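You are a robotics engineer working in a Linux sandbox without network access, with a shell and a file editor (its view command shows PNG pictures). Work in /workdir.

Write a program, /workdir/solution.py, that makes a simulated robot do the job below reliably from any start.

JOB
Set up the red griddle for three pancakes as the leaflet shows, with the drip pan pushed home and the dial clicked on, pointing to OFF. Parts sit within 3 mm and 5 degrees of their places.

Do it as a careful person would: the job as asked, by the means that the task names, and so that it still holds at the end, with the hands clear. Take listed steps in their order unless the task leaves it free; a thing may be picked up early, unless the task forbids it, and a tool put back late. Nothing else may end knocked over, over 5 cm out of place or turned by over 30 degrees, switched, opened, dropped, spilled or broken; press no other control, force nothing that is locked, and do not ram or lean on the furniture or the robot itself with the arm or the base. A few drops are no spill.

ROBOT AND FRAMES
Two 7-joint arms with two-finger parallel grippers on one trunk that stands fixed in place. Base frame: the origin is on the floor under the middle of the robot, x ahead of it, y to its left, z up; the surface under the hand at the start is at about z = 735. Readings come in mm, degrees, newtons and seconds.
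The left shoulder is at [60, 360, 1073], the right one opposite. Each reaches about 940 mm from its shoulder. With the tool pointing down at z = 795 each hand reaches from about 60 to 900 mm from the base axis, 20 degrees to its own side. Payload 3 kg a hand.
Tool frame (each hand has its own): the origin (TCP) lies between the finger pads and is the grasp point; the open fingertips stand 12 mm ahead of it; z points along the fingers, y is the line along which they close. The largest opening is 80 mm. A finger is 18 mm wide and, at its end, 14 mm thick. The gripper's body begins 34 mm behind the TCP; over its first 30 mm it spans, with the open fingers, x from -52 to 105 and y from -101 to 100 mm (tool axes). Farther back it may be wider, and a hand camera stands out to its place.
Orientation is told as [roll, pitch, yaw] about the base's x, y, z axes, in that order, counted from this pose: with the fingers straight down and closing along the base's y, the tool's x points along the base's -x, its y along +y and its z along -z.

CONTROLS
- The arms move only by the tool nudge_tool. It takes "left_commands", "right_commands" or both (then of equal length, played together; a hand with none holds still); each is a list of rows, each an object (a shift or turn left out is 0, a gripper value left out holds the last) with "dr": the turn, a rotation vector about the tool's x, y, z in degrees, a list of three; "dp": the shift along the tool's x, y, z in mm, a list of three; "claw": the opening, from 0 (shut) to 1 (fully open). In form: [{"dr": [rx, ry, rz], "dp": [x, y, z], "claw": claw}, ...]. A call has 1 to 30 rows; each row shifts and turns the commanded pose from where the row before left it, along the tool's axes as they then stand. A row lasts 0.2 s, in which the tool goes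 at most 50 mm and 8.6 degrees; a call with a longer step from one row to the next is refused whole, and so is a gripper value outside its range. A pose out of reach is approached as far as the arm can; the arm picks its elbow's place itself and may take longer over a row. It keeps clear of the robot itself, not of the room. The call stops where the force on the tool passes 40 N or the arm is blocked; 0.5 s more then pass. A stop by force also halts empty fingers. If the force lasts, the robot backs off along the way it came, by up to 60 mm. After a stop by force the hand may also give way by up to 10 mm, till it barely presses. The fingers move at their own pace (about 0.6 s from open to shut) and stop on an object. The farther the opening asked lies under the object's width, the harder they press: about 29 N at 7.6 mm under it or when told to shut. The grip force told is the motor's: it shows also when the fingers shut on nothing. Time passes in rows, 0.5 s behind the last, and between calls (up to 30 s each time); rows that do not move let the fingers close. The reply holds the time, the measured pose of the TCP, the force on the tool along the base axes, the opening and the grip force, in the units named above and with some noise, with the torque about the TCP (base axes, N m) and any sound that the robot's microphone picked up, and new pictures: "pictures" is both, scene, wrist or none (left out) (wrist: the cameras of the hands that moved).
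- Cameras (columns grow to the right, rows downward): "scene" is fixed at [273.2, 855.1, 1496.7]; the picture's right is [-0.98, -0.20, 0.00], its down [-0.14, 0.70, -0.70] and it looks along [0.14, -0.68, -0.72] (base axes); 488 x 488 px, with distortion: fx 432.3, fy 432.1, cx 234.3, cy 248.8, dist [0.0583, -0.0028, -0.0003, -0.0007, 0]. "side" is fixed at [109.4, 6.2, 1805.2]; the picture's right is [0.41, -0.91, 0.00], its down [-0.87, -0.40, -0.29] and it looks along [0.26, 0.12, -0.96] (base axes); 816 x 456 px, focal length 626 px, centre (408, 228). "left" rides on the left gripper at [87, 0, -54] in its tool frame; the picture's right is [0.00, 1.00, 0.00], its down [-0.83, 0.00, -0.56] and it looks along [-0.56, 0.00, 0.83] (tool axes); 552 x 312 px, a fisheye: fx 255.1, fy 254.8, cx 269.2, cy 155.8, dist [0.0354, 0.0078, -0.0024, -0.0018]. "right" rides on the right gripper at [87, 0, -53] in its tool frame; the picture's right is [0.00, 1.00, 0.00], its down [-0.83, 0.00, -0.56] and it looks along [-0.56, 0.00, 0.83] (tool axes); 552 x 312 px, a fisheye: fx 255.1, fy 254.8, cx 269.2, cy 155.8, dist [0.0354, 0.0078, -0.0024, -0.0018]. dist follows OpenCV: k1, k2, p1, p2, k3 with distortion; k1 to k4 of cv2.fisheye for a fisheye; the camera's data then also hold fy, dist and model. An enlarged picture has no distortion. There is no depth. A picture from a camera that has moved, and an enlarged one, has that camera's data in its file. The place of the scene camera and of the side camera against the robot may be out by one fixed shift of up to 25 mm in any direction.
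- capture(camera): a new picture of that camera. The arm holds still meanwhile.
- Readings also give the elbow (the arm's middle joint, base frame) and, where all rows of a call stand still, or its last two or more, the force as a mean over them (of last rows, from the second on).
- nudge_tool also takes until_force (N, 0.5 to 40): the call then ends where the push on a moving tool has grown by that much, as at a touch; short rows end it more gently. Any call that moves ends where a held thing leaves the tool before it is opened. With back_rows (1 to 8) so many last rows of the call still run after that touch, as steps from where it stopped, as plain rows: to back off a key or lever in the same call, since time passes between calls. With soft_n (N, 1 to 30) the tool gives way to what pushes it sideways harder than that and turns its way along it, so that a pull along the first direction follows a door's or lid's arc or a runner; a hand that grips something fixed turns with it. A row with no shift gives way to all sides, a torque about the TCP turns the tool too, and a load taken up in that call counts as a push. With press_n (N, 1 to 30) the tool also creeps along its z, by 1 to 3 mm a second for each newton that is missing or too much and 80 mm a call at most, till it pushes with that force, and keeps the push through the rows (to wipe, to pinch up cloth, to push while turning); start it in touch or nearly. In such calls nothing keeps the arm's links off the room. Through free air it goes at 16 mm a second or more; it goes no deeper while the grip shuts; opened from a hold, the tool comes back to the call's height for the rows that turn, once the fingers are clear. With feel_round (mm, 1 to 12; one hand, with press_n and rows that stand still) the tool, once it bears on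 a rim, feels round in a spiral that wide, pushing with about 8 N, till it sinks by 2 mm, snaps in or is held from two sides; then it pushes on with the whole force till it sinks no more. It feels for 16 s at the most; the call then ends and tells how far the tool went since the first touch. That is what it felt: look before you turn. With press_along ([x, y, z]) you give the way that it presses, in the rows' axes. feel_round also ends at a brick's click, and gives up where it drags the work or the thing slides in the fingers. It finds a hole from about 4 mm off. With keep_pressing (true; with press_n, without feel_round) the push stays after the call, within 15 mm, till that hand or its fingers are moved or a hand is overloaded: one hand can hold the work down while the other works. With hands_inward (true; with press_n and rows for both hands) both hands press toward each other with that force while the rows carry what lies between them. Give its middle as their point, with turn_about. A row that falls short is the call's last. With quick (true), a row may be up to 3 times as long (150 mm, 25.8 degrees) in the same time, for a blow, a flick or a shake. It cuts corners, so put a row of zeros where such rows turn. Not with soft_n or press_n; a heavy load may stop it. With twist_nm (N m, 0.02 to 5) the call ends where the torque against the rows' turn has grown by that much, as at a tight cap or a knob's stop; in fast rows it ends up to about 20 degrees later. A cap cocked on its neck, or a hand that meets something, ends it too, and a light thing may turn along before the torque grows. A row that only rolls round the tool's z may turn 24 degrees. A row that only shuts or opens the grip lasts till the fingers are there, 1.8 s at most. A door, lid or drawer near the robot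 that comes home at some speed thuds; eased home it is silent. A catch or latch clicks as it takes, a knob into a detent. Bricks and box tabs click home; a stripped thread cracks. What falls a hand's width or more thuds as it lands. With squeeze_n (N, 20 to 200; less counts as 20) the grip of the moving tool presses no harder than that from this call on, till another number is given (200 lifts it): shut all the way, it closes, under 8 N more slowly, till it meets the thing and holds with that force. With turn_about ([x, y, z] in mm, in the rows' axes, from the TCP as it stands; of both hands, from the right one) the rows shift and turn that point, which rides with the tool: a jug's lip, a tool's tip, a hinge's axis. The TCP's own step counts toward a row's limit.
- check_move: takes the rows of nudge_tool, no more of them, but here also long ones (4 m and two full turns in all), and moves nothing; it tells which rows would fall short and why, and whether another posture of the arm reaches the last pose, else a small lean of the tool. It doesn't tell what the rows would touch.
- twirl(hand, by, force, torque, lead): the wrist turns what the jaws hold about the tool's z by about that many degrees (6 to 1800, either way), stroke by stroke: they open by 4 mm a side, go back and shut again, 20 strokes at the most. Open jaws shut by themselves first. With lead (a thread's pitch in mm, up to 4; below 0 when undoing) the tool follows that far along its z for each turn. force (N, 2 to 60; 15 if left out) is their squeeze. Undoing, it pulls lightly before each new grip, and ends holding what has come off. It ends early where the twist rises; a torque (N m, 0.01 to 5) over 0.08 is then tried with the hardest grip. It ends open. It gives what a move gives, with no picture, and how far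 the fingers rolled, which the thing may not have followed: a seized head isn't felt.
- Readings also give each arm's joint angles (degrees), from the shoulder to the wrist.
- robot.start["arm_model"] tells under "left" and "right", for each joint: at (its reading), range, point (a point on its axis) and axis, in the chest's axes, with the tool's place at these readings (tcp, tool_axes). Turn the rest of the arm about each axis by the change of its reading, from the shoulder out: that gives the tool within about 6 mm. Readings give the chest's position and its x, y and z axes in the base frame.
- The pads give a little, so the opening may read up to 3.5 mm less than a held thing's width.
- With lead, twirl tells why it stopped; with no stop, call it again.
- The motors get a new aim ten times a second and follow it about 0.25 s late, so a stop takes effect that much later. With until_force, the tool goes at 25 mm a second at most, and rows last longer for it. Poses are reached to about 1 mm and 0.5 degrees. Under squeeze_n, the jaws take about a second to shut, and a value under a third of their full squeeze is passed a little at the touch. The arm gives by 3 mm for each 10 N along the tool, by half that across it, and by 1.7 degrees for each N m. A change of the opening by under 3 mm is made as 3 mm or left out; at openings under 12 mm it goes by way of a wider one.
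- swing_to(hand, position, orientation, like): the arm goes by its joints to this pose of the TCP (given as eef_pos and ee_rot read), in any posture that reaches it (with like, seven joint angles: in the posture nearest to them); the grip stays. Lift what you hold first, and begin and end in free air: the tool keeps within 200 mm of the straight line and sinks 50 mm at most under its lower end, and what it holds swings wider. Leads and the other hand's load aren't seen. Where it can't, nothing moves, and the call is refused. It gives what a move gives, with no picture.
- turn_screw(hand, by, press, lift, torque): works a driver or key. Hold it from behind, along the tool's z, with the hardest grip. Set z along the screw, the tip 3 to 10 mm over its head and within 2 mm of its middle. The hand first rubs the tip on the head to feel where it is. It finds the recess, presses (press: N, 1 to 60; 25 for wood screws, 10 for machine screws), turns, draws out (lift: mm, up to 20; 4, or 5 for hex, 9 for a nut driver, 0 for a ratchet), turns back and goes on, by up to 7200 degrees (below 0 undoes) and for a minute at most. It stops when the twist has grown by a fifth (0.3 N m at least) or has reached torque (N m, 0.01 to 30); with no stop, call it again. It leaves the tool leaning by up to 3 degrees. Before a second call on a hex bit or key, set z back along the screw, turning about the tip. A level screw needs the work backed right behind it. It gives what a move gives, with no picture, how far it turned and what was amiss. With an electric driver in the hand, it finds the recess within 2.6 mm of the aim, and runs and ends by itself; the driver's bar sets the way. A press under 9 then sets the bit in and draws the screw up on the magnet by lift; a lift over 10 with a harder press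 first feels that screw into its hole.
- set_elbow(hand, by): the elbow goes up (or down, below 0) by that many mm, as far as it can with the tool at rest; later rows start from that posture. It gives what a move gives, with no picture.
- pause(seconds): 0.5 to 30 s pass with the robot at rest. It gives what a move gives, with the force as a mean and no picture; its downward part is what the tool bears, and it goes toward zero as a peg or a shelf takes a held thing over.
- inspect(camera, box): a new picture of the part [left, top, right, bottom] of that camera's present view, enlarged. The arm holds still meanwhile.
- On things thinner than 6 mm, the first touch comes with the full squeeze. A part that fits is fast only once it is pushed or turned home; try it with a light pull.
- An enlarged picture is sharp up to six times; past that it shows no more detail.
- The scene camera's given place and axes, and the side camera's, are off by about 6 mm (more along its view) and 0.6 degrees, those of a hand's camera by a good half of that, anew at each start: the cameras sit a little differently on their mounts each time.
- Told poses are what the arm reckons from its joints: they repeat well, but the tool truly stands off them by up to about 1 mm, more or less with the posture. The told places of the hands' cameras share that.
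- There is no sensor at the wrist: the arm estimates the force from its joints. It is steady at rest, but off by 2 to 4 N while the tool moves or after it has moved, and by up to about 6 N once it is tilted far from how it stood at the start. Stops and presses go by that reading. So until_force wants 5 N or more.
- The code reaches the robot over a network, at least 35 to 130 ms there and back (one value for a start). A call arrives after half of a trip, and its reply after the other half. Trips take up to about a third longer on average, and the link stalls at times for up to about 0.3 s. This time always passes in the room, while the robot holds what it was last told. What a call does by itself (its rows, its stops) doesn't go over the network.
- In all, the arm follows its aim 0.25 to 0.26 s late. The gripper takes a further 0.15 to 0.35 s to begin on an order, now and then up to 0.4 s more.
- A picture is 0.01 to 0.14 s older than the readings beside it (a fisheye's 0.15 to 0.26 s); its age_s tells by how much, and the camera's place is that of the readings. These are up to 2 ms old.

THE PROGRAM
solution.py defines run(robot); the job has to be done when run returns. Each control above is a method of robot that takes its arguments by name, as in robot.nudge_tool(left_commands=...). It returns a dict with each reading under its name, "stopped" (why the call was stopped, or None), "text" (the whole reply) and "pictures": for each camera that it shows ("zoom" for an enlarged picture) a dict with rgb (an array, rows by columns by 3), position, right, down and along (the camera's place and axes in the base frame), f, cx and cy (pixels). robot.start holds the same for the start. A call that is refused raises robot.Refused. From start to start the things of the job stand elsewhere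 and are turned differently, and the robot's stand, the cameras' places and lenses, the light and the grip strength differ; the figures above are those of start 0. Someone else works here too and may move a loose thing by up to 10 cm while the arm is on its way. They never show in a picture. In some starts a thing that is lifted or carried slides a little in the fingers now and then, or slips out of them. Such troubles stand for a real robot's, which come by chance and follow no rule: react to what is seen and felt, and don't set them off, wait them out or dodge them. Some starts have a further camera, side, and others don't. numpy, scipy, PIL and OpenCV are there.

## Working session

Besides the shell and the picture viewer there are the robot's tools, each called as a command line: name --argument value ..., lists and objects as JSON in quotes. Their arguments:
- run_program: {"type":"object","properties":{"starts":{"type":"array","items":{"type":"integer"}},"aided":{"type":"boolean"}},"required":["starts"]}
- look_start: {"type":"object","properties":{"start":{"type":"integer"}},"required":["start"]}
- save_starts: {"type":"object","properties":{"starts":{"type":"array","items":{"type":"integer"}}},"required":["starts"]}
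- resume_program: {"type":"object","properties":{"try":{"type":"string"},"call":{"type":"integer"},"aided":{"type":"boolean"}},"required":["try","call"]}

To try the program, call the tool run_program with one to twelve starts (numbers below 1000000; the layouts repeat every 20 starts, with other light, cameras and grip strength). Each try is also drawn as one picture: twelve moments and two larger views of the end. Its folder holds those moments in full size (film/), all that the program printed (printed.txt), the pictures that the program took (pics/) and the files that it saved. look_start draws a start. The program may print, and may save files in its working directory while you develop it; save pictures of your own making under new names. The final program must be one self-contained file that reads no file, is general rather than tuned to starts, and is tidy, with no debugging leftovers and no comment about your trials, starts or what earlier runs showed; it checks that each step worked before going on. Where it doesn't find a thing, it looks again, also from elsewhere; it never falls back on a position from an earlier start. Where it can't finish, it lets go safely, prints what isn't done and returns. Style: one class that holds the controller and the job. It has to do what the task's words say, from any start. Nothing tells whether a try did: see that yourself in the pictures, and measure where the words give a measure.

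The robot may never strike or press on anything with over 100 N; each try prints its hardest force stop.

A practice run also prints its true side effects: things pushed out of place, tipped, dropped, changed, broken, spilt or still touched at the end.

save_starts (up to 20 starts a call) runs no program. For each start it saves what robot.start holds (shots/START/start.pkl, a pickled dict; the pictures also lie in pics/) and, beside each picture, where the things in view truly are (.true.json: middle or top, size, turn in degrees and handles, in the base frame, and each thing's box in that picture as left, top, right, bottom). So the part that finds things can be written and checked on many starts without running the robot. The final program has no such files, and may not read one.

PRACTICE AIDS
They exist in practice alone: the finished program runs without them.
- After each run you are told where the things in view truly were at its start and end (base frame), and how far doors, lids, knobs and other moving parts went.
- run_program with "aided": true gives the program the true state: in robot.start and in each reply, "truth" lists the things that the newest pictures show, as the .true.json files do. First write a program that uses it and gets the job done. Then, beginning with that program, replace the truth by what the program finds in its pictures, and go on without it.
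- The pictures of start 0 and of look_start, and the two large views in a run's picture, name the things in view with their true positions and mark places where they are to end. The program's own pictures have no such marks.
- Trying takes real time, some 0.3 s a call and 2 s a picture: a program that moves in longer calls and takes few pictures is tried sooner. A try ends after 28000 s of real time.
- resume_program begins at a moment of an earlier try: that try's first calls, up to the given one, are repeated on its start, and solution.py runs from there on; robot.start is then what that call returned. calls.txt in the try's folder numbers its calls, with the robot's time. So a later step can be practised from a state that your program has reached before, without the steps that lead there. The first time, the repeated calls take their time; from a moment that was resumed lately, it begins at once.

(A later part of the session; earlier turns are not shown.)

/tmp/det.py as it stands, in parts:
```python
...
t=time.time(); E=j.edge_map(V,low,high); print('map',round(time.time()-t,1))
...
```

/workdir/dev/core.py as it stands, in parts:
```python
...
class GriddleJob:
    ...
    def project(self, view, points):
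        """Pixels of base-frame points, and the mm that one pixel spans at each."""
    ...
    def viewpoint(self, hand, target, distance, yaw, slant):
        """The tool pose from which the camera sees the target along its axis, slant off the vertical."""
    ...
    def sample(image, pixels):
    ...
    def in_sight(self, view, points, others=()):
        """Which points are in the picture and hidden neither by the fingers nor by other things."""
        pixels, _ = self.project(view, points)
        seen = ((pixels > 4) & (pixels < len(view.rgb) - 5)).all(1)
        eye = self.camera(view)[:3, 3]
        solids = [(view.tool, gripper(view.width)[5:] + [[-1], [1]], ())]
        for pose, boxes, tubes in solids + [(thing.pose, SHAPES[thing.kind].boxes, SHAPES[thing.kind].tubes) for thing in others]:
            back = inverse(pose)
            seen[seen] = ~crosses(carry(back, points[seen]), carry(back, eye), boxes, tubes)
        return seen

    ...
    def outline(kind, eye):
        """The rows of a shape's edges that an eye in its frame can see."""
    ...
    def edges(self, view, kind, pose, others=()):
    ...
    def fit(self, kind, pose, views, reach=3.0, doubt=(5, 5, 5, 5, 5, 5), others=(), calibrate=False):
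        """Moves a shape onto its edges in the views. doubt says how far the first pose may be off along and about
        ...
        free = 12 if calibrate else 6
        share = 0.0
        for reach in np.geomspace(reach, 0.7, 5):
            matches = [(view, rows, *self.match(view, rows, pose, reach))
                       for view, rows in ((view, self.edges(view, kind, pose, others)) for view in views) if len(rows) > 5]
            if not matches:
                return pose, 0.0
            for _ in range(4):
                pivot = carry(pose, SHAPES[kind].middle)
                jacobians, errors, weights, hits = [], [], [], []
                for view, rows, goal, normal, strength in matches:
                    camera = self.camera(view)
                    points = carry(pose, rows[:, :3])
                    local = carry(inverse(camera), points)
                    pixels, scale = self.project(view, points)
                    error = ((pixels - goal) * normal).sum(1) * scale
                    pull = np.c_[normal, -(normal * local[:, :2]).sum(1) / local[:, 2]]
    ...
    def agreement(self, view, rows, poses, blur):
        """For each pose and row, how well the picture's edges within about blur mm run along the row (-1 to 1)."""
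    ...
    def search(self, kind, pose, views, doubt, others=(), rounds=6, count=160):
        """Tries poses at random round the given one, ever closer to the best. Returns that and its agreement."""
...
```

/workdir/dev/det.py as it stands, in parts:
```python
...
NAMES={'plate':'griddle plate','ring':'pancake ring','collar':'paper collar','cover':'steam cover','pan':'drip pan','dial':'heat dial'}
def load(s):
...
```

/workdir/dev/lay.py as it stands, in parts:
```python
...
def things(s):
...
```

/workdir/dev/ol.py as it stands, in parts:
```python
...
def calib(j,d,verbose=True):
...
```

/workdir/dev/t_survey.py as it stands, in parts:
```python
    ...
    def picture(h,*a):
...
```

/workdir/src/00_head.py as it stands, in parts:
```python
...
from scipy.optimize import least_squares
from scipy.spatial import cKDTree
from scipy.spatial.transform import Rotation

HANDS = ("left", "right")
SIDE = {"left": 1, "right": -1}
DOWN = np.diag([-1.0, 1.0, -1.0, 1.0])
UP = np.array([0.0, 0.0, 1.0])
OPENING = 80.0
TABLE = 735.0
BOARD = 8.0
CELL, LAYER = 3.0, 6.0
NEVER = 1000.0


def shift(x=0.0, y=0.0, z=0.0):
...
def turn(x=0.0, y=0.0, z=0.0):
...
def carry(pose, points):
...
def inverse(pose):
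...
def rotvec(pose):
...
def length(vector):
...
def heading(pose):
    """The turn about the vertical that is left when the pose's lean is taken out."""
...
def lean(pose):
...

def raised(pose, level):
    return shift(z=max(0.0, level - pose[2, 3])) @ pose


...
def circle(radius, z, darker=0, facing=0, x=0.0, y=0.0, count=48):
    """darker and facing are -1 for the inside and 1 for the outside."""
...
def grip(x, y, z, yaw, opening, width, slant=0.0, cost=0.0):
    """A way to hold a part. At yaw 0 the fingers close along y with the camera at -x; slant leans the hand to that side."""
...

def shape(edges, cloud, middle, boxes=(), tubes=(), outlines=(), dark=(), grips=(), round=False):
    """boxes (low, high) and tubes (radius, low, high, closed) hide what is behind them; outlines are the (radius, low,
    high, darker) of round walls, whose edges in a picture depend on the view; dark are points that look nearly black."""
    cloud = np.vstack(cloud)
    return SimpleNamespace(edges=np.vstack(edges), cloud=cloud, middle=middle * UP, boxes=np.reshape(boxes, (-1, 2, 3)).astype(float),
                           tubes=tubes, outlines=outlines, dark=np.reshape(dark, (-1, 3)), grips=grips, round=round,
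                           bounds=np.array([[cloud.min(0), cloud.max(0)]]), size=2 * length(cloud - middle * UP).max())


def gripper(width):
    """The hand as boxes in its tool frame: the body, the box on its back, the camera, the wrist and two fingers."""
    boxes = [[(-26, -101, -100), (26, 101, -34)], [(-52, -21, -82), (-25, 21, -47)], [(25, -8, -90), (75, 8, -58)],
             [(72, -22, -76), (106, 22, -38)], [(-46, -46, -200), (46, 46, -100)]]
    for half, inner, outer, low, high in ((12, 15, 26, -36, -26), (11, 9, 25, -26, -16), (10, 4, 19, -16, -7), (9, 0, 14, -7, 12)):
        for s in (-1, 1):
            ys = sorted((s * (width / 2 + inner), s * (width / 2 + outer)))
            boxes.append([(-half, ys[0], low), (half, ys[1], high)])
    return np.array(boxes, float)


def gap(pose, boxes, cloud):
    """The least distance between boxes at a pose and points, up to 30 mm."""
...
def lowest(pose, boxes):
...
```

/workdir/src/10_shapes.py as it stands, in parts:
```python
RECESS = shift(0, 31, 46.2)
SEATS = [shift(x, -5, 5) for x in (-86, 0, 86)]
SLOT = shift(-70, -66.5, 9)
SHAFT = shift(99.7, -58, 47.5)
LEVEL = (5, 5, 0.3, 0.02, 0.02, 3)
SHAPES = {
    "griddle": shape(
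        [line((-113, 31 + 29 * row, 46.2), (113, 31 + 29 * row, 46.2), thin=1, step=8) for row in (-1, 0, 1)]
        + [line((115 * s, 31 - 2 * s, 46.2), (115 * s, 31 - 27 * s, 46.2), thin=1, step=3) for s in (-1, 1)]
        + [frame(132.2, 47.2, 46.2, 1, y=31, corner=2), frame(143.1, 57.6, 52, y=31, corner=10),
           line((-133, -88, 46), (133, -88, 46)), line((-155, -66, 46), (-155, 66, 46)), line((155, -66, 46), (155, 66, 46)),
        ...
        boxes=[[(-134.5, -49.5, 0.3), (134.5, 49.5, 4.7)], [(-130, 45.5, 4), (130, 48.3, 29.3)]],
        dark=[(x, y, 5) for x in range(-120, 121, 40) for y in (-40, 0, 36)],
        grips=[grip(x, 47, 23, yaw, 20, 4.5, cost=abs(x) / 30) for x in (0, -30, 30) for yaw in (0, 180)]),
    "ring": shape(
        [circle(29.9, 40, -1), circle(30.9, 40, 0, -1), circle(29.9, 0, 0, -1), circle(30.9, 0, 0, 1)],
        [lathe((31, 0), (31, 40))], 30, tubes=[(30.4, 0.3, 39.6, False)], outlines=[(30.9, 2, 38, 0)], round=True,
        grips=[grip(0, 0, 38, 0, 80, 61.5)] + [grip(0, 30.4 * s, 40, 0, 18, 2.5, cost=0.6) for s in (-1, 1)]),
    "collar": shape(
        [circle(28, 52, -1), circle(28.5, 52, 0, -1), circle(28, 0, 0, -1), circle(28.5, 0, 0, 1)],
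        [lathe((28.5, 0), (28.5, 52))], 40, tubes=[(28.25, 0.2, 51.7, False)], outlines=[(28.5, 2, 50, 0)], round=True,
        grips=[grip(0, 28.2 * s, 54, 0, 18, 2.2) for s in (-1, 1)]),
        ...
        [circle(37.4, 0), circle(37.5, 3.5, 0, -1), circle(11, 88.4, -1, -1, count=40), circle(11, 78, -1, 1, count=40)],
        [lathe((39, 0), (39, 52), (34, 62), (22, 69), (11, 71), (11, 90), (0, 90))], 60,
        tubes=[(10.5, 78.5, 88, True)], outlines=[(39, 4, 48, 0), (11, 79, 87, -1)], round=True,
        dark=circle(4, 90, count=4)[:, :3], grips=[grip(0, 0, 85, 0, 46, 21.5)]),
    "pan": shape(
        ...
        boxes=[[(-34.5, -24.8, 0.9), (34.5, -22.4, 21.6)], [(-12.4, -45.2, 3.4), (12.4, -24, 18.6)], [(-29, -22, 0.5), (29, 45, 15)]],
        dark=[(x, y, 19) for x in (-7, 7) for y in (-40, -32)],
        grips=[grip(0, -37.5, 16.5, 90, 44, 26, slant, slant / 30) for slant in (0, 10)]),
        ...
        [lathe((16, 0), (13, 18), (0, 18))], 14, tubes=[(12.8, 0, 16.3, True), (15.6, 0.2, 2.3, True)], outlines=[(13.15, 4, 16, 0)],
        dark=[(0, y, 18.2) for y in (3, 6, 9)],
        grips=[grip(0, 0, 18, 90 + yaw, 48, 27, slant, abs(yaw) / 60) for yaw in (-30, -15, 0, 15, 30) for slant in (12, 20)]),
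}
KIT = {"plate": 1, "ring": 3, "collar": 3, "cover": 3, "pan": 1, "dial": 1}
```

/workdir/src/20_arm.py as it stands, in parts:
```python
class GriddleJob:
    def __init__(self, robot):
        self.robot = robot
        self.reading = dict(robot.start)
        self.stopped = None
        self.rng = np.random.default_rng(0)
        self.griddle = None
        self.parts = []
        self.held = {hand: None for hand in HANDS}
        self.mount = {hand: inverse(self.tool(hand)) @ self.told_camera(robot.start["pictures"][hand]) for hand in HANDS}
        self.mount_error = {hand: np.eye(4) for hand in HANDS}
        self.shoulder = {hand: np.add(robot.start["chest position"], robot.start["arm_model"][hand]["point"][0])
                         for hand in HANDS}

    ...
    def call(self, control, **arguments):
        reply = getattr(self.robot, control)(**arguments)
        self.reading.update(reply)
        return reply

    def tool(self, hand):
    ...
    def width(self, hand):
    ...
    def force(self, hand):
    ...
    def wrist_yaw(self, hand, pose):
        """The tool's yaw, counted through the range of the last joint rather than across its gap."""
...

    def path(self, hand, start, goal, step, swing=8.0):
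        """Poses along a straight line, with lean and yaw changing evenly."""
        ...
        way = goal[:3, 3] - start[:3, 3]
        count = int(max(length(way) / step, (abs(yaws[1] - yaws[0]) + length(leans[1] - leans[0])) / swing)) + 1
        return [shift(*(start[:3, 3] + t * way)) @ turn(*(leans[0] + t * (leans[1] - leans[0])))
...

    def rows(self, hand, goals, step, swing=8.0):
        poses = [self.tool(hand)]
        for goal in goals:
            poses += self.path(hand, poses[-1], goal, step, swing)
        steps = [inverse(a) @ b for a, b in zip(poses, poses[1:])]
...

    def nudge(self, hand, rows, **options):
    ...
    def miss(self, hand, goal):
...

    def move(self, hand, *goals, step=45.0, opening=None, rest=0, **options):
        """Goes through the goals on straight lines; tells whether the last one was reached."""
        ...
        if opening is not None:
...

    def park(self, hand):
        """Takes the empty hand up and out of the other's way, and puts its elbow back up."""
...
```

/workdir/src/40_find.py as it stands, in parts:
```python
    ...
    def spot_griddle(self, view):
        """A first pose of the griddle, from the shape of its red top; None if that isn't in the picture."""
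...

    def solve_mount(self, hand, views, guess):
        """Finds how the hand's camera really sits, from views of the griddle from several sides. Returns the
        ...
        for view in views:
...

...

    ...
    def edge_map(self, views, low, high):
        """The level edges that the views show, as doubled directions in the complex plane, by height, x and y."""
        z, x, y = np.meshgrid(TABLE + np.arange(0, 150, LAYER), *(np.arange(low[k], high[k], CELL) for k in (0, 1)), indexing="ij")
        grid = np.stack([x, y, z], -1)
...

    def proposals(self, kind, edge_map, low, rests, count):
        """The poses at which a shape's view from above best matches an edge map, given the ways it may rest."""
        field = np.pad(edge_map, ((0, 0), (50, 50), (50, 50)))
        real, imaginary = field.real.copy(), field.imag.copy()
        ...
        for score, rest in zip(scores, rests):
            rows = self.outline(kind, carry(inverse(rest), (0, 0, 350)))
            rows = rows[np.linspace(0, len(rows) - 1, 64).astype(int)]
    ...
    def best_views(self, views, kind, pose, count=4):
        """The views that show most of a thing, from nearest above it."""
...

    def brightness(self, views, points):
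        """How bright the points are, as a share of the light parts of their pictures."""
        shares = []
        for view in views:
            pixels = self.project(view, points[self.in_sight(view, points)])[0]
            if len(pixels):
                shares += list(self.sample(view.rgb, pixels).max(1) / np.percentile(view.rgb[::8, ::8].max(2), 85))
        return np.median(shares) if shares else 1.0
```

```bash
cd /workdir && python3 - <<'EOF'
p='src/00_head.py'; s=open(p).read()
s=s.replace("from scipy.spatial import cKDTree\n","")
s=s.replace("NEVER = 1000.0\n","NEVER = 1000.0\nSURE = 0.62\n")
s=s.replace('''def raised(pose, level):''','''def levelled(pose):
    return shift(*pose[:3, 3]) @ turn(z=heading(pose))


def raised(pose, level):''')
a=s.index('def shape('); b=s.index('def gripper(')
s=s[:a]+'''def shape(edges, cloud, pivot, boxes=(), tubes=(), outlines=(), dark=(), mark=None, typical=0.8, yaw_step=0, grips=()):
    """boxes (low, high) and tubes (radius, low, high, closed) hide what is behind them; outlines are the (radius, low,
    high, darker) of round walls, whose edges in a picture depend on the view; dark are points that look nearly black;
    mark are the edges to spot it by; typical is the share of its edges that pictures show; yaw_step is 0 if it is round."""
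    cloud = np.vstack(cloud)
    low, high = cloud.min(0), cloud.max(0)
    return SimpleNamespace(edges=np.vstack(edges), cloud=cloud, pivot=pivot * UP, boxes=np.reshape(boxes, (-1, 2, 3)).astype(float),
                           tubes=tubes, outlines=outlines, dark=np.reshape(dark, (-1, 3)), mark=mark, typical=typical,
                           yaw_step=yaw_step, grips=grips, bounds=np.array([[low, high]]), centre=(low + high) / 2,
                           size=length(high - low))


def thing(kind, pose, place=None):
    """place is the pose in the griddle's frame once the thing belongs to it."""
    return SimpleNamespace(kind=kind, pose=pose, place=place, in_hand=None, grip=None)


def centre(item):
    return carry(item.pose, SHAPES[item.kind].centre)


'''+s[b:]
open(p,'w').write(s)

p='src/10_shapes.py'; s=open(p).read()
s=s.replace("SLOT = shift(-70, -66.5, 9)","SLOT = shift(-70, -66.5, 10)")
s=s.replace("""        dark=[(x, y, 5) for x in range(-120, 121, 40) for y in (-40, 0, 36)],
""","""        dark=[(x, y, 5) for x in range(-120, 121, 40) for y in (-40, 0, 36)], yaw_step=4,
""")
s=s.replace("outlines=[(30.9, 2, 38, 0)], round=True,","outlines=[(30.9, 2, 38, 0)], typical=0.66,")
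s=s.replace("grip(0, 0, 38, 0, 80, 61.5)","grip(0, 0, 38, 0, 77, 61.5)")
s=s.replace("outlines=[(28.5, 2, 50, 0)], round=True,","outlines=[(28.5, 2, 50, 0)], typical=0.84,")
s=s.replace("(11, 90), (0, 90))], 60,","(11, 90), (0, 90))], 84,")
s=s.replace("""(11, 79, 87, -1)], round=True,
        dark=circle(4, 90, count=4)[:, :3], grips""","""(11, 79, 87, -1)], dark=circle(4, 90, count=4)[:, :3],
        mark=np.vstack([circle(11, 88.4, count=40), circle(11, 82, count=24)]), typical=0.68, grips""")
s=s.replace("for y in (-40, -32)],","for y in (-40, -32)], typical=0.72, yaw_step=10,")
s=s.replace("""        dark=[(0, y, 18.2) for y in (3, 6, 9)],
        grips=[grip(0, 0, 18, 90 + yaw, 48, 27, slant, abs(yaw) / 60) for yaw in (-30, -15, 0, 15, 30) for slant in (12, 20)]),""",
"""        dark=[(0, y, 18.2) for y in (3, 6, 9)], typical=0.66, yaw_step=20,
        grips=[grip(0, 0, 18, yaw, 46, 28, slant, slant / 40) for yaw in range(0, 360, 15) for slant in (0, 10, 18)]),""")
s+='''
# The leaflet's steps, each row of seats from its far end so that nothing is carried over what is already in place.
STEPS = ([("plate", RECESS)] + [("ring", RECESS @ seat) for seat in SEATS[::-1]]
         + [(kind, RECESS @ seat) for kind in ("collar", "cover") for seat in SEATS] + [("pan", SLOT), ("dial", SHAFT)])

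# How a part goes in: the thing that it is lined up on, the way there as offsets from its place (it is measured at the
# first, and goes by feel from the last), the force that ends the way, and how far past its place the hand aims.
WAYS = {kind: SimpleNamespace(base=base, route=np.array(route, float), force=force, past=past) for kind, base, route, force, past in (
    ("plate", "griddle", [(0, 0, 16)], 7, 1.5),
    ("ring", "plate", [(0, 0, 14)], 6, 1.5),
    ("collar", "ring", [(0, 0, 48)], 6, -0.5),
    ("cover", "plate", [(0, 0, 60)], 6, 1.0),
    ("pan", "griddle", [(0, -45, 70), (0, -80, 70), (0, -80, 0)], 33, 7.0),
    ("dial", "griddle", [(0, 0, 22)], 30, 11.0))}

# The fingertips of the free hand while it holds the griddle down, clear of the covers, the controls and the other hand.
BRACES = {"left": shift(-149, 40, 46) @ turn(y=-45) @ turn(z=135) @ DOWN,
          "right": shift(70, -74, 46) @ turn(z=-30) @ turn(y=38) @ turn(z=255) @ DOWN}
'''
open(p,'w').write(s)

p='src/20_arm.py'; s=open(p).read()
s=s.replace("""        self.griddle = None
        self.parts = []
""","""        self.heard = ""
        self.griddle = None
        self.things = []
        self.bracing = None
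""")
s=s.replace("""        self.reading.update(reply)
        return reply""","""        self.reading.update(reply)
        self.heard += " ".join(row for row in reply["text"].splitlines() if row.startswith("heard"))
        return reply""")
s=s.replace('''    def park(self, hand):''','''    def set_opening(self, hand, opening):
        self.nudge(hand, [{"claw": opening / OPENING}, {}, {}])

    def park(self, hand):''')
s=s.replace('''    def move(self, hand, *goals, step=45.0, opening=None, rest=0, **options):''','''    def move(self, hand, *goals, step=45.0, opening=None, rest=0, **options):''')
open(p,'w').write(s)

p='src/30_camera.py'; s=open(p).read()
s=s.replace("SHAPES[kind].middle","SHAPES[kind].pivot")
s=s.replace("""        for pose, boxes, tubes in solids + [(thing.pose, SHAPES[thing.kind].boxes, SHAPES[thing.kind].tubes) for thing in others]:""",
"""        for pose, boxes, tubes in solids + [(item.pose, SHAPES[item.kind].boxes, SHAPES[item.kind].tubes) for item in others]:""")
s+='''
    def brightness(self, views, points):
        """How bright the points are, as a share of the light parts of their pictures; 0 if none is in sight."""
        shares = []
        for view in views:
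            pixels = self.project(view, points[self.in_sight(view, points)])[0]
            if len(pixels):
                shares += list(self.sample(view.rgb, pixels).max(1) / np.percentile(view.rgb[::8, ::8].max(2), 85))
        return np.median(shares) if shares else 0.0

    def recognise(self, kind, pose, views, doubt, others=(), count=160):
        """Searches and fits a shape near a pose. Its merit is about 1 where the thing is there, and under SURE if not."""
        model = SHAPES[kind]
        pose, share = self.fit(kind, self.search(kind, pose, views, doubt, others, count=count)[0], views, 2.0, doubt, others)
        sunk = TABLE - carry(pose, model.cloud)[:, 2].min()
        pale = self.brightness(views, carry(pose, model.dark)) if len(model.dark) else 0.0
        return pose, share / model.typical - 0.05 * max(0.0, sunk - 3) - max(0.0, pale - 0.75)
'''
open(p,'w').write(s)

p='src/40_find.py'; s=open(p).read()
a=s.index('    def brightness('); s=s[:a].rstrip()+'\n'
s=s.replace('''    def proposals(self, kind, edge_map, low, rests, count):
        """The poses at which a shape's view from above best matches an edge map, given the ways it may rest."""
''','''    def proposals(self, kind, edge_map, low, floors, count):
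        """The poses at which a shape that stands at one of the heights floors best matches an edge map."""
        model = SHAPES[kind]
        rests = [shift(z=floor + z) @ turn(z=yaw) for floor in floors
                 for z in ((6,) if model.yaw_step else (1, 7)) for yaw in range(0, 360, model.yaw_step or 360)]
''')
s=s.replace("rows = self.outline(kind, carry(inverse(rest), (0, 0, 350)))","rows = self.outline(kind, 350 * UP) if model.mark is None else model.mark")
s=s.replace("np.arange(0, 150, LAYER)","np.arange(0, 156, LAYER)")
s=s.replace('''    def solve_mount(''','''    def spot_leaflet(self, views):
        """Notes the leaflet that stands behind the griddle, so that the hands keep clear of it."""
        poses = np.array([self.griddle.pose @ shift(x, y) @ turn(z=yaw)
                          for x in range(-250, 251, 10) for y in range(100, 280, 6) for yaw in range(-21, 22, 3)])
        rows = SHAPES["leaflet"].edges[::2]
        points = rows[:, :3] @ poses[:, :3, :3].transpose(0, 2, 1) + poses[:, None, :3, 3]
        scores = np.zeros(len(poses))
        for view in views:
            inside = (abs(self.project(view, points)[0] - len(view.rgb) / 2) < len(view.rgb) / 2 - 4).all(-1)
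            if inside.any():
                scores += (self.agreement(view, rows, poses, 4.0) * inside).sum(1)
        pose, share = self.fit("leaflet", poses[scores.argmax()], views, 6.0, LEVEL)
        if share > 0.35:
            self.things.append(thing("leaflet", pose))

    def solve_mount(''')
s+='''
    def detect(self, views, low, high, floors=(0,)):
        """Adds the missing parts that the views show between two corners of the table."""
        edge_map, sightings = self.edge_map(views, low, high), []
        for kind in KIT:
            for pose in self.proposals(kind, edge_map, low, floors, 2 * self.missing(kind) + 4) if self.missing(kind) else ():
                tilt = 2 if kind == "plate" else 6
                pose, merit = self.recognise(kind, pose, self.best_views(views, kind, pose), (3, 3, 3, tilt, tilt, 3))
                sightings.append((merit, thing(kind, pose)))
        for merit, part in sorted(sightings, key=lambda sighting: -sighting[0]):
            if merit > SURE and self.missing(part.kind) and not any(self.overlap(part, other) for other in self.things):
                self.things.append(part)

    def missing(self, kind):
        return KIT[kind] - sum(item.kind == kind for item in self.things)

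    @staticmethod
    def overlap(part, other):
        """Whether one of two sightings lies in the other, so that they can't both be right."""
        if other.place is not None and other.kind != part.kind:
            return False
        return any(gap(a.pose, SHAPES[a.kind].bounds, centre(b)[None]) < 3 for a, b in ((part, other), (other, part)) if a.kind in KIT)
'''
open(p,'w').write(s)
EOF
cat > src/45_survey.py <<'EOF'

    # ------------------------------------------------------------------ looking round

    def glance(self, hand, pose, target=None, size=None):
        self.travel(hand, pose, OPENING)
        return self.picture(hand, target, size)

    def views_round(self, hand, target, distance, size, count):
        """Pictures of a point from easy poses that differ as much as they can."""
        clouds = self.clouds()
        poses = [self.viewpoint(hand, target, distance, yaw, slant) for yaw in range(-105, 106, 15) for slant in (10, 25, 40)]
        ease = np.array([-200 * self.strain(hand, pose) + 20 * self.clearance(hand, pose, clouds) for pose in poses])
        chosen = [poses[np.argmax(ease - [abs(heading(pose @ DOWN)) / 10 for pose in poses])]]
        while len(chosen) < count:
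            apart = [min(length(rotvec(inverse(pose) @ other)) for other in chosen) for pose in poses]
            chosen.append(poses[np.argmax(ease + np.minimum(apart, 70))])
        chosen.sort(key=lambda pose: self.wrist_yaw(hand, pose))
        return [self.glance(hand, pose, target, size) for pose in chosen]

    def sweep(self, hand, across, rows, yaw=0.0):
        """Pictures from above of a grid on the hand's side of the griddle."""
        spots = [(-SIDE[hand] * x, y) for index, x in enumerate(across) for y in rows[::(-1) ** index]]
        return [self.glance(hand, self.viewpoint(hand, carry(self.griddle.pose, (x, y, 46)), 350, yaw, 14 if y > 0 else 4))
                for x, y in spots]

    def find_griddle(self):
        for hand, x, y in (("left", 540, 150), ("left", 480, 400), ("right", 540, -100), ("left", 620, 250), ("right", 500, -350)):
            self.use(hand)
            pose = self.spot_griddle(self.glance(hand, self.viewpoint(hand, np.array([x, y, TABLE + 46]), 420, 0, 10)))
            if pose is not None:
                return pose
        raise RuntimeError("the griddle was not found")

    def survey(self):
        """Finds the griddle, tunes both hand cameras on it, and finds what lies round it."""
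        self.griddle = thing("griddle", self.find_griddle(), np.eye(4))
        self.things.append(self.griddle)
        views = []
        for hand in HANDS:
            self.use(hand)
            for distance in (320, 360, 300):
                pose = self.solve_mount(hand, self.views_round(hand, carry(self.griddle.pose, 46 * UP), distance, 350, 4), self.griddle.pose)
                if pose is not None:
                    break
                self.griddle.pose = self.find_griddle()
                self.use(hand)
            else:
                raise RuntimeError(f"the {hand} camera could not be tuned")
            self.griddle.pose = pose
            views += self.sweep(hand, (140, 300, 460), (50, -110))
        self.spot_leaflet(views)
        self.detect(views, self.griddle.pose[:2, 3] - (320, 570), self.griddle.pose[:2, 3] + (220, 570))

    def search_table(self, kind):
        """Looks over the table again, each time from other places, until a part of this kind turns up."""
        wanted = self.missing(kind)
        for hand in HANDS[::1 if kind in ("plate", "ring") else -1]:
            self.use(hand)
            offset, yaw = self.rng.uniform(-40, 40), self.rng.uniform(-30, 30)
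            views = self.sweep(hand, np.arange(60, 600, 160) + offset, (90, -40, -170), yaw)
            self.detect(views, self.griddle.pose[:2, 3] - (340, 680), self.griddle.pose[:2, 3] + (260, 680), (0, 45))
            if self.missing(kind) < wanted:
                return

    def look_for(self, hand, part):
        """Forgets where a part was thought to be, and looks round that spot for it."""
        spot = np.append(centre(part)[:2], TABLE + 40)
        self.things = self.besides(part)
        on_griddle = gap(self.griddle.pose, SHAPES["griddle"].bounds, spot[None]) < 30
        reach = 130 + SHAPES[part.kind].size / 3
        views = self.views_round(hand, spot, 1.7 * reach, 2.4 * reach, 3)
        self.detect(views, spot[:2] - reach, spot[:2] + reach, (0, 45) if on_griddle else (0,))

    def look_at(self, hand, part, margin=0.0):
        return self.picture(hand, centre(part), 1.2 * SHAPES[part.kind].size + margin)

    def confirm(self, part, view, doubt, earlier=()):
        """Corrects the pose of a part that rests near where it was thought to be; tells whether it is there."""
        others = self.besides(part)
        for scale in (1, 2.5):
            pose, merit = self.recognise(part.kind, part.pose, [view], np.multiply(doubt, scale), others, int(160 * scale))
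            if merit > SURE:
                views = [view] + [old for old in earlier if length(pose[:3, 3] - part.pose[:3, 3]) < 5]
                pose = self.fit(part.kind, pose, views, 1.5, (2, 2, 2, 3, 3, 3), others)[0]
                if lean(pose) < 2.5:
                    pose = self.fit(part.kind, levelled(pose), views, 1.5, (2, 2, 2, 0.2, 0.2, 3), others)[0]
                part.pose = pose
                return True
        return False

    def measure_held(self, hand, view):
        """Finds how the held part now sits in the fingers; tells whether it was seen there."""
        part = self.held[hand]
        for scale in (1, 3, 6):
            pose, merit = self.recognise(part.kind, view.tool @ part.in_hand, [view], scale * np.array([1.2, 1.2, 1.2, 2, 2, 2]),
                                         self.besides(part), 100 + 60 * scale)
            if merit > (0.8 if scale == 1 else SURE):
                part.pose, part.in_hand = pose, inverse(view.tool) @ pose
                return True
        return False

    def measure_griddle(self, views, base):
        """Corrects the pose of the griddle, with all that is on it, from a thing on it; tells whether that was seen."""
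        round_base = base.kind == "ring"
        for scale in (1, 3):
            doubt = (1.5 * scale, 1.5 * scale, 0.8, 0.1, 0.1, 0.01 if round_base else 0.5 * scale)
            pose, merit = self.recognise(base.kind, base.pose, views, doubt, self.besides(base))
            if merit > SURE:
                self.set_griddle(pose @ inverse(base.place))
                return True
        return False

    def set_griddle(self, pose):
        pose = levelled(pose)
        pose[2, 3] = np.clip(pose[2, 3], TABLE - 2, TABLE + 2)
        for item in self.things:
            if item.place is not None:
                item.pose = pose @ item.place
EOF
cat > src/50_plan.py <<'EOF'

    # ------------------------------------------------------------------ planning

    def besides(self, part):
        return [item for item in self.things if item is not part]

    def clouds(self, part=None):
        return [carry(item.pose, SHAPES[item.kind].cloud) for item in self.besides(part)]

    def clearance(self, hand, pose, clouds):
        """The least gap, up to 30 mm, that the hand at a pose and what it holds leave to the things and the boards."""
        part = self.held[hand]
        solids = [(pose, gripper(self.width(hand) if part else OPENING))]
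        if part:
            solids.append((pose @ part.in_hand, SHAPES[part.kind].bounds))
        cloud = np.vstack([np.zeros((1, 3)), *clouds])
        return min(min(gap(at, boxes, cloud), lowest(at, boxes).min() - TABLE - BOARD) for at, boxes in solids)

    def travel(self, hand, goal, opening=None):
        """Goes up, across and down to a pose, no higher than it takes to clear everything."""
        start, part = self.tool(hand), self.held[hand]
        clouds = self.clouds(part)
        level = min(start[2, 3], goal[2, 3])
        if length((goal - start)[:2, 3]) > 15 or self.miss(hand, goal)[1] > 10:
            level = level if part else max(level, TABLE + 160)
            while level < TABLE + 380 and any(self.clearance(hand, pose, clouds) < (14 if part else 25) for pose in
                                              [raised(start, level)] + self.path(hand, raised(start, level), raised(goal, level), 20)):
                level += 10
        stops = [raised(start, level), raised(goal, level), goal]
        rows = self.rows(hand, stops[:1], 20 if part else 45) + self.rows(hand, stops[1:], 30 if part else 45, stops[0]) + [{}, {}]
        if opening is not None:
            rows[len(self.rows(hand, stops[:1], 45))]["claw"] = opening / OPENING
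        self.nudge(hand, rows)
        if part:
            part.pose = self.tool(hand) @ part.in_hand
        return self.reached(hand, goal)

    def awkwardness(self, hand, pose, opening, clouds):
        """The cost of a pose of the hand, from the arm's strain, tight gaps, a turned wrist and reaching into the far
        corners of the table, where other work stands. NEVER or more if it can't be taken."""
        strain = self.strain(hand, pose)
        if strain > 1:
            return NEVER * strain
        boxes = gripper(opening)
        gaps = np.array([gap(pose, boxes, cloud) for cloud in clouds] + [lowest(pose, boxes[:5]).min() - TABLE - BOARD])
        ends = carry(inverse(self.griddle.pose) @ pose, [(0, -100, -34), (0, 100, -34), (105, 0, -38)])
        return (5 * strain ** 2 + (np.maximum(14 - gaps, 0) ** 2).sum() / 50 + NEVER * (gaps.min() < 1)
                + abs(self.wrist_yaw(hand, pose)) / 300 + max(0.0, (abs(ends[:, 0]) + ends[:, 1]).max() - 560) / 40)

    @staticmethod
    def spins(kind):
        return [turn(z=spin) for spin in range(0, 360, 360 if SHAPES[kind].yaw_step else 15)]

    def holds(self, part, pose):
        """The costs of holding a part at a pose, by hand, grip and spin."""
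        clouds = [cloud for cloud in self.clouds(part) if length(cloud[:, :2] - pose[:2, 3]).min() < 200]
        return np.array([[[self.awkwardness(hand, pose @ spin @ way.pose, way.opening, clouds) + way.cost / 2
                           for spin in self.spins(part.kind)] for way in SHAPES[part.kind].grips] for hand in HANDS])

    def free_spots(self, part):
        """Places on the bare table in front of the griddle where a part could be set down."""
        cloud = np.vstack(self.clouds(part))
        spots = [shift(x, -165) @ turn(z=yaw) for x in (0, 55, -55, 110, -110)
                 for yaw in ((0, 70, -70, 180) if SHAPES[part.kind].yaw_step else (0,))]
        room = [gap(self.griddle.pose @ spot, SHAPES[part.kind].bounds, cloud) for spot in spots]
        return [spot for spot, free in zip(spots, room) if free >= min(20, max(room))]

    def plan(self, part, place):
        """The cheapest hand and grip that take a part to its place, or else to a spot from which it can get there."""
        pick, put = self.holds(part, part.pose), self.holds(part, self.griddle.pose @ place).min(2, keepdims=True)
        options = [(pick + put, None)]
        if (pick + put).min() > pick.min() + put.min() + 3:
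            for spot in self.free_spots(part):
                between = self.holds(part, self.griddle.pose @ spot).min(2, keepdims=True)
                options.append((pick + between + (between + put).min() + 3, spot))
        costs, spot = min(options, key=lambda option: option[0].min())
        hand, way, spin = np.unravel_index(costs.argmin(), costs.shape)
        return SimpleNamespace(cost=costs.min(), part=part, hand=HANDS[hand], grip=SHAPES[part.kind].grips[way],
                               spin=self.spins(part.kind)[spin], spot=spot)

    def best_place(self, hand, places):
        """Of some places, spun as it suits, the one that is easiest for the part as it sits in the hand; and its cost."""
        part = self.held[hand]
        clouds = self.clouds(part)
        places = [place @ spin for place in places for spin in self.spins(part.kind)]
        costs = [self.awkwardness(hand, self.griddle.pose @ place @ inverse(part.in_hand), part.grip.opening, clouds) for place in places]
        return places[np.argmin(costs)], min(costs)
EOF
cat > src/60_handle.py <<'EOF'

    # ------------------------------------------------------------------ handling

    def use(self, hand):
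        self.park(HANDS[1 - HANDS.index(hand)])

    def holding(self, hand):
        """Whether the fingers are still as far apart as the part in them is wide."""
        return self.width(hand) > 1.0 and abs(self.width(hand) - self.held[hand].grip.width) < 5

    def carry_to(self, hand, *poses, **options):
        part = self.held[hand]
        self.move(hand, *(pose @ inverse(part.in_hand) for pose in poses), **options)
        part.pose = self.tool(hand) @ part.in_hand

    def release(self, hand):
        """Opens the fingers and rises clear of the part."""
        part, self.held[hand] = self.held[hand], None
        self.set_opening(hand, part.grip.opening)
        self.move(hand, shift(z=55) @ self.tool(hand), step=20, rest=2)

    def take(self, plan):
        """Looks at a part on the way down to it and grips it; if it isn't there, looks for it instead."""
        hand, part, way = plan.hand, plan.part, plan.grip
        self.use(hand)
        views = []
        for height, margin, doubt in ((130, 40, (2.5, 2.5, 2, 3, 3, 3)), (30, 10, (1.5, 1.5, 1.5, 2, 2, 2))):
            if not self.travel(hand, shift(z=height) @ part.pose @ plan.spin @ way.pose, way.opening):
                self.recover_arm(hand)
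                return False
            views.append(self.look_at(hand, part, margin))
            if not self.confirm(part, views[-1], doubt, views[:-1]):
                self.look_for(hand, part)
                return False
        goal = part.pose @ plan.spin @ way.pose
        self.move(hand, shift(*carry(part.pose, 22 * UP) - part.pose[:3, 3]) @ goal, goal, step=5, until_force=8)
        self.held[hand], part.grip, part.in_hand = part, way, inverse(self.tool(hand)) @ part.pose
        if self.miss(hand, goal)[0] < 4:
            self.set_opening(hand, 0)
            if self.holding(hand):
                return True
        self.release(hand)
        self.look_for(hand, part)
        return False

    def recover_arm(self, hand):
        """Backs an arm that was stopped or fell short away upward."""
        self.move(hand, shift(z=60) @ self.tool(hand), step=20)
        if not self.held[hand]:
            self.park(hand)

    def brace(self, hand):
        """Holds the griddle down with shut fingers, so that it doesn't slide away from the pan."""
        if self.bracing:
            return
        self.bracing = hand
        tip = self.griddle.pose @ BRACES[hand] @ shift(z=-12)
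        if self.travel(hand, shift(z=30) @ tip, 0):
            self.move(hand, tip, step=4, until_force=6)
            self.nudge(hand, [{} for _ in range(10)], press_n=28, press_along=(-UP @ tip[:3, :3]).tolist(), keep_pressing=True)

    def unbrace(self):
        if self.bracing:
            self.move(self.bracing, shift(z=30) @ self.tool(self.bracing), step=10)
            self.park(self.bracing)
            self.bracing = None

    def base_of(self, kind, place):
        return min((item for item in self.things if item.kind == WAYS[kind].base and item.place is not None),
                   key=lambda item: length((item.place - place)[:3, 3]))

    def offset(self, part, place):
        """How far a part is from a place: the shift in the griddle's axes, and the angle."""
        error = inverse(place) @ inverse(self.griddle.pose) @ part.pose
        return place[:3, :3] @ error[:3, 3], length(rotvec(error)) if SHAPES[part.kind].yaw_step else lean(error)

    def is_at(self, part, place, slack=1.0):
        way, angle = self.offset(part, place)
        return length(way[:2]) < 2.2 * slack and abs(way[2]) < 2.5 * slack and angle < 3.5 * slack

    def line_up(self, hand, place):
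        """Carries the held part to the start of its way in, measures it and its place, and corrects for both."""
        part = self.held[hand]
        route = WAYS[part.kind].route
        if not self.travel(hand, self.griddle.pose @ shift(*route[0]) @ place @ inverse(part.in_hand)) or not self.holding(hand):
            return False
        if part.kind == "pan":
            self.brace(HANDS[1 - HANDS.index(hand)])
        close, wide = self.look_at(hand, part), self.picture(hand)
        if not self.measure_held(hand, close):
            return False
        if not self.measure_griddle([wide, close], self.base_of(part.kind, place)):
            return False
        if self.best_place(hand, [place])[1] >= NEVER:
            return False
        self.carry_to(hand, *(self.griddle.pose @ shift(*stop) @ place for stop in route), step=15, rest=2)
        return self.holding(hand)

    def push_in(self, hand, place):
        """Goes the last of the way by feel; tells whether the part got to its place."""
        part = self.held[hand]
        way = WAYS[part.kind]
        ahead = -way.route[-1] / length(way.route[-1])
        self.heard = ""
        self.carry_to(hand, self.griddle.pose @ shift(*ahead * way.past) @ place, step=2.5, rest=2, until_force=way.force)
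        return self.holding(hand) and self.measure_held(hand, self.look_at(hand, part)) and self.is_at(part, place)

    def put(self, hand, place):
        """Sets the held part in its place and lets go; tells whether it was then seen there."""
        part = self.held[hand]
        spun = self.best_place(hand, [place])[0]
        for _ in range(3):
            if not self.line_up(hand, spun):
                return False
            if self.push_in(hand, spun):
                self.release(hand)
                self.unbrace()
                return self.check(hand, part, place)
            if not self.holding(hand):
                return False
            self.carry_to(hand, self.griddle.pose @ shift(*WAYS[part.kind].route[-1]) @ spun, step=8)
        return False

    def check(self, hand, part, place):
        if not self.confirm(part, self.look_at(hand, part, 10), (1, 1, 1, 1.5, 1.5, 1.5)):
            self.look_for(hand, part)
            return False
        return self.is_at(part, place, 1.2)

    def put_aside(self, hand, spots):
        """Sets the held part down on the table, at the easiest of some spots."""
        part = self.held[hand]
        spot = self.griddle.pose @ self.best_place(hand, spots)[0]
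        self.travel(hand, shift(z=25) @ spot @ inverse(part.in_hand))
        if self.holding(hand):
            self.measure_held(hand, self.look_at(hand, part))
            self.carry_to(hand, shift(z=14) @ spot, shift(z=-1) @ spot, step=3, until_force=6)
            self.release(hand)

    # ------------------------------------------------------------------ the job

    def install(self, kind, place):
        """Brings one part of a kind to its place, by way of the table if it has to change hands or grips."""
        for _ in range(10):
            loose = [item for item in self.things if item.kind == kind and item.place is None]
            plan = min((self.plan(part, place) for part in loose), key=lambda plan: plan.cost, default=None)
            if plan is None or (plan.cost >= NEVER and self.missing(kind)):
                self.search_table(kind)
                continue
            if plan.cost >= NEVER:
                raise RuntimeError(f"no grip takes the {kind} to its place without a collision")
            hand, part = plan.hand, plan.part
            if not self.take(plan):
                continue
            if plan.spot is None and self.put(hand, place):
                part.pose, part.place = self.griddle.pose @ place, place
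                return
            self.unbrace()
            if self.held[hand] and self.holding(hand):
                self.put_aside(hand, self.free_spots(part) if plan.spot is None else [plan.spot])
            if self.held[hand]:
                self.release(hand)
                self.look_for(hand, part)
        raise RuntimeError(f"the {kind} could not be put in its place")

    def run(self):
        steps = list(STEPS)
        try:
            self.survey()
            while steps:
                self.install(*steps[0])
                steps.pop(0)
            print("The griddle is set up.")
        except (RuntimeError, self.robot.Refused) as trouble:
            print(f"Stopped: {trouble}. Not done: {', '.join(kind for kind, _ in steps)}.")
        for hand in HANDS:
            self.park(hand)
EOF
python3 - <<'EOF'
p='/workdir/src/20_arm.py'; s=open(p).read()
s=s.replace('''    def rows(self, hand, goals, step, swing=8.0):
        poses = [self.tool(hand)]
        for goal in goals:
            poses += self.path(hand, poses[-1], goal, step, swing)''','''    def rows(self, hand, goals, step, start=None):
        poses = [self.tool(hand) if start is None else start]
        for goal in goals:
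            poses += self.path(hand, poses[-1], goal, step)''')
s=s.replace("def path(self, hand, start, goal, step, swing=8.0):","def path(self, hand, start, goal, step):").replace("leans[0])) / swing)) + 1","leans[0])) / 8)) + 1")
a=s.index("    def move("); b=s.index("    def set_opening")
s=s[:a]+'''    def reached(self, hand, goal):
        distance, angle = self.miss(hand, goal)
        return not self.stopped and distance < 8 and angle < 3

    def move(self, hand, *goals, step=45.0, rest=0, **options):
        """Goes through the goals on straight lines, and rests for so many rows."""
        self.nudge(hand, self.rows(hand, goals, step) + [{} for _ in range(rest)], **options)

'''+s[b:]
open(p,'w').write(s)
EOF
cat > dev/t_log.py <<'EOF'
import pickle,time,traceback,functools
np.set_printoptions(precision=1,suppress=True,linewidth=220)
LOG=open('log.txt','w'); VIEWS=[]
def log(*a): print(*a,file=LOG,flush=True)
def desc(p): return f"({p[0,3]:.1f},{p[1,3]:.1f},{p[2,3]:.1f}) y{heading(p):.1f} t{rotvec(p@turn(z=-heading(p)))[:2]}"
def instrument(j):
    st={'calls':0,'rec':[]}
    def wrapm(name,after=None,before=None):
        f=getattr(j,name)
        def g(*a,**k):
            b=before(*a,**k) if before else None
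            r=f(*a,**k)
            if after: after(r,b,*a,**k)
            return r
        setattr(j,name,g)
    def rel(p): return desc(inverse(j.griddle.pose)@p) if j.griddle else desc(p)
    def arm(h): r=j.reading; return f"w{j.width(h)} F{j.force(h)} J{np.round(r[h+'_joint angles']).astype(int).tolist()}"
    def merits(): m=' '.join(f'{x:.2f}' for x in st['rec']); st['rec']=[]; return '['+m+']'
    def on_call(r,b,c,**k):
        st['calls']+=1; h=[l for l in r['text'].splitlines() if l.startswith('heard')]
        if r.get('stopped') or h: log(f"   ! call {st['calls']} t{r.get('t')} {c} stopped={r.get('stopped')} {h}")
    wrapm('call',on_call)
    def on_pic(v,b,*a,**k):
        v.n=len(VIEWS); VIEWS.append(SimpleNamespace(**dict(vars(v),cache={},things=[(t.kind,t.pose.copy(),t.place) for t in j.things],held=j.held[v.hand] and j.held[v.hand].kind,me=j.mount_error[v.hand].copy(),call=st['calls'],truth=j.reading.get('truth'))))
    wrapm('picture',on_pic)
    wrapm('recognise',lambda r,b,*a,**k: st['rec'].append(r[1]))
    wrapm('solve_mount',lambda r,b,h,*a: log('mount',h,r is not None and desc(r),j.mount_error[h][:3,3],rotvec(j.mount_error[h])))
    def on_detect(r,b,*a):
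        st['rec']=[]; log('  detect:',[(t.kind,rel(t.pose)) for t in j.things[b:]],'missing',{k:j.missing(k) for k in KIT if j.missing(k)})
    wrapm('detect',on_detect,lambda *a: len(j.things))
    wrapm('install',before=lambda k,p: log(f"== {k} {p[0,3]:.0f} call {st['calls']} t{j.reading['t']}"))
    wrapm('take',lambda r,b,p: log('  take ->',r,arm(p.hand)),lambda p: log(f"  plan call {st['calls']} {p.hand} cost {p.cost:.1f} at {rel(p.part.pose)} grip {[g is p.grip for g in SHAPES[p.part.kind].grips].index(True)} yaw {j.wrist_yaw(p.hand,p.part.pose@p.spin@p.grip.pose):.0f} spot {p.spot is not None and desc(p.spot)}"))
    wrapm('confirm',lambda r,b,p,v,*a: log('   confirm',f'v{v.n}',r,merits(),'d',desc(inverse(b)@p.pose),f'z{p.pose[2,3]-TABLE:.1f} lean {lean(p.pose):.1f}'),lambda p,*a: p.pose.copy())
    wrapm('measure_held',lambda r,b,h,v: log('   held',f'v{v.n}',r,merits(),'d',desc(inverse(b)@j.held[h].in_hand)),lambda h,v: j.held[h].in_hand.copy())
    wrapm('measure_griddle',lambda r,b,v,base: log('   base',f'v{v[0].n}',r,merits(),'d',desc(inverse(b)@j.griddle.pose),f'z{j.griddle.pose[2,3]-TABLE:.1f}'),lambda *a: j.griddle.pose.copy())
    def off(p,pl): w,a=j.offset(p,pl); return f'off {w} {a:.1f}'
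    wrapm('push_in',lambda r,b,h,pl: log('  push ->',r,off(j.held[h],pl),arm(h),f"yaw {j.wrist_yaw(h,j.tool(h)):.0f} strain {j.strain(h,j.tool(h)):.2f}"))
    wrapm('check',lambda r,b,h,p,pl: log('  check ->',r,off(p,pl)))
    wrapm('travel',lambda r,b,h,g,*a: r or log('   ! travel',h,'miss',np.round(j.miss(h,g),1),arm(h),f'strain {j.strain(h,g):.2f}'))
    wrapm('brace',lambda r,b,h: log('  brace',h,rel(j.tool(h)@shift(z=12)@DOWN),arm(h)))
    for n in ('look_for','search_table','put_aside','recover_arm'): wrapm(n,before=lambda *a,n=n: log('  >>',n,'call',st['calls']))
def run(robot):
    j=GriddleJob(robot); instrument(j)
    try: j.run()
    except Exception: log(traceback.format_exc()); print('CRASH')
    log('end',j.reading['t'],desc(j.griddle.pose)); pickle.dump(VIEWS,open('views.pkl','wb'))
EOF
python3 dev/build.py dev/t_log.py
cat > /tmp/p.py <<'EOF'
import sys; sys.path.insert(0,'/workdir/dev')
from det import *
for s in map(int,sys.argv[1:]):
    j,d=load(s); g=calib(j,d,False); V=d['sur_left']+d['sur_right']; t=time.time()
    j.griddle=thing('griddle',g,np.eye(4)); j.things=[j.griddle]; j.spot_leaflet(V); j.detect(V,g[:2,3]-(320,570),g[:2,3]+(220,570))
    e=[min([length(centre(p)-t['centre']) for t in d['seen'] if t['name']==NAMES[p.kind]]) for p in j.things if p.kind in KIT]
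    print(s,len(j.things),np.round(e).astype(int),round(time.time()-t)); o=[]; t=time.time()
    for kind,place in STEPS:
        plan=min((j.plan(p,place) for p in j.things if p.kind==kind and p.place is None),key=lambda p:p.cost)
        o.append(f"{kind[:3]}:{plan.hand[0]}{plan.cost:.1f}"+('*' if plan.spot is not None else '')); plan.part.place=place; plan.part.pose=g@place
    print('   ',' '.join(o),round(time.time()-t))
EOF
(python3 /tmp/p.py 0 2 24 26 28 30 > /tmp/d1.txt 2>&1 & python3 /tmp/p.py 1 3 25 27 29 33 > /tmp/d2.txt 2>&1; wait); cat /tmp/d1.txt /tmp/d2.txt
```

```text
0 14 [1 3 1 1 1 0 2 1 1 2 1 7] 14
    pla:l1.6 rin:r0.0 rin:l0.6 rin:l1.6 col:l1.1 col:l1.3 col:l1.2 cov:l0.0 cov:r0.0 cov:r0.7 pan:r1.6 dia:r2.5 6
2 14 [1 1 2 1 2 3 3 2 1 2 2 3] 14
    pla:l3.4 rin:l0.1 rin:l0.6 rin:l0.6 col:l1.1 col:l1.3 col:r1.2 cov:l0.0 cov:r3.0* cov:r0.6 pan:l1.6 dia:r7.0* 11
24 14 [1 5 0 1 1 1 1 2 1 2 2 3] 11
    pla:l4.0 rin:l0.0 rin:r0.8 rin:l1.4 col:l1.1 col:r1.3 col:r1.1 cov:l0.0 cov:r0.0 cov:r0.1 pan:l2.4 dia:r1.9 4
26 14 [2 2 2 2 1 2 2 3 3 3 1 3] 11
    pla:l5.7 rin:r0.0 rin:l0.6 rin:l0.7 col:l1.1 col:l1.3 col:l1.3 cov:l0.0 cov:l0.0 cov:r0.0 pan:l3.4 dia:r2.3 6
28 14 [1 1 1 2 2 1 2 2 2 0 1 2] 13
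    pla:l1.9 rin:l0.0 rin:l0.6 rin:l5.3 col:l1.1 col:l1.3 col:l1.1 cov:l0.0 cov:l0.0 cov:r0.0 pan:r2.1 dia:l5.2* 8
30 14 [2 1 1 1 2 3 2 4 1 3 3 3] 11
    pla:l2.6 rin:l0.0 rin:l0.6 rin:l1.0 col:l1.1 col:l1.3 col:r1.1 cov:l1.5 cov:r0.0 cov:r0.8 pan:l2.2 dia:r2.7 4
1 14 [2 2 2 2 3 1 3 2 1 2 2 2] 13
    pla:l3.8 rin:l0.1 rin:l0.6 rin:l2.7 col:l1.1 col:l1.4 col:r1.1 cov:l0.0 cov:l0.0 cov:r0.1 pan:r3.5 dia:l5.0* 10
3 14 [3 1 2 2 2 2 3 2 2 3 3 2] 14
    pla:l1.6 rin:l0.0 rin:l0.6 rin:r1.8 col:l1.1 col:l1.2 col:l1.1 cov:l0.0 cov:r0.0 cov:r0.3 pan:l2.5 dia:r1.8 5
25 14 [1 1 1 1 1 2 1 0 2 1 0 3] 13
    pla:l1.7 rin:l0.0 rin:l0.9 rin:l1.5 col:l1.1 col:l1.3 col:l1.3 cov:l0.0 cov:l0.0 cov:r0.0 pan:r3.6 dia:l3.7 3
27 14 [1 2 2 1 1 1 0 2 2 1 1 1] 9
    pla:l1.6 rin:l0.0 rin:l0.6 rin:l4.1 col:l1.1 col:l1.2 col:l1.1 cov:l0.0 cov:l0.0 cov:r1.2 pan:l2.8 dia:r5.2 9
29 14 [1 2 2 1 1 1 2 2 2 2 3 2] 12
    pla:l1.6 rin:l0.0 rin:l0.6 rin:r1.8 col:l1.1 col:r1.3 col:r1.2 cov:l0.0 cov:l0.0 cov:r0.0 pan:l2.2 dia:l1.7 5
33 14 [4 2 3 4 1 2 2 3 2 5 2 2] 11
    pla:l1.9 rin:l0.0 rin:l0.6 rin:l0.7 col:l1.2 col:r1.3 col:r1.2 cov:r2.3 cov:r0.0 cov:r0.7 pan:l1.7 dia:l5.6* 8
```

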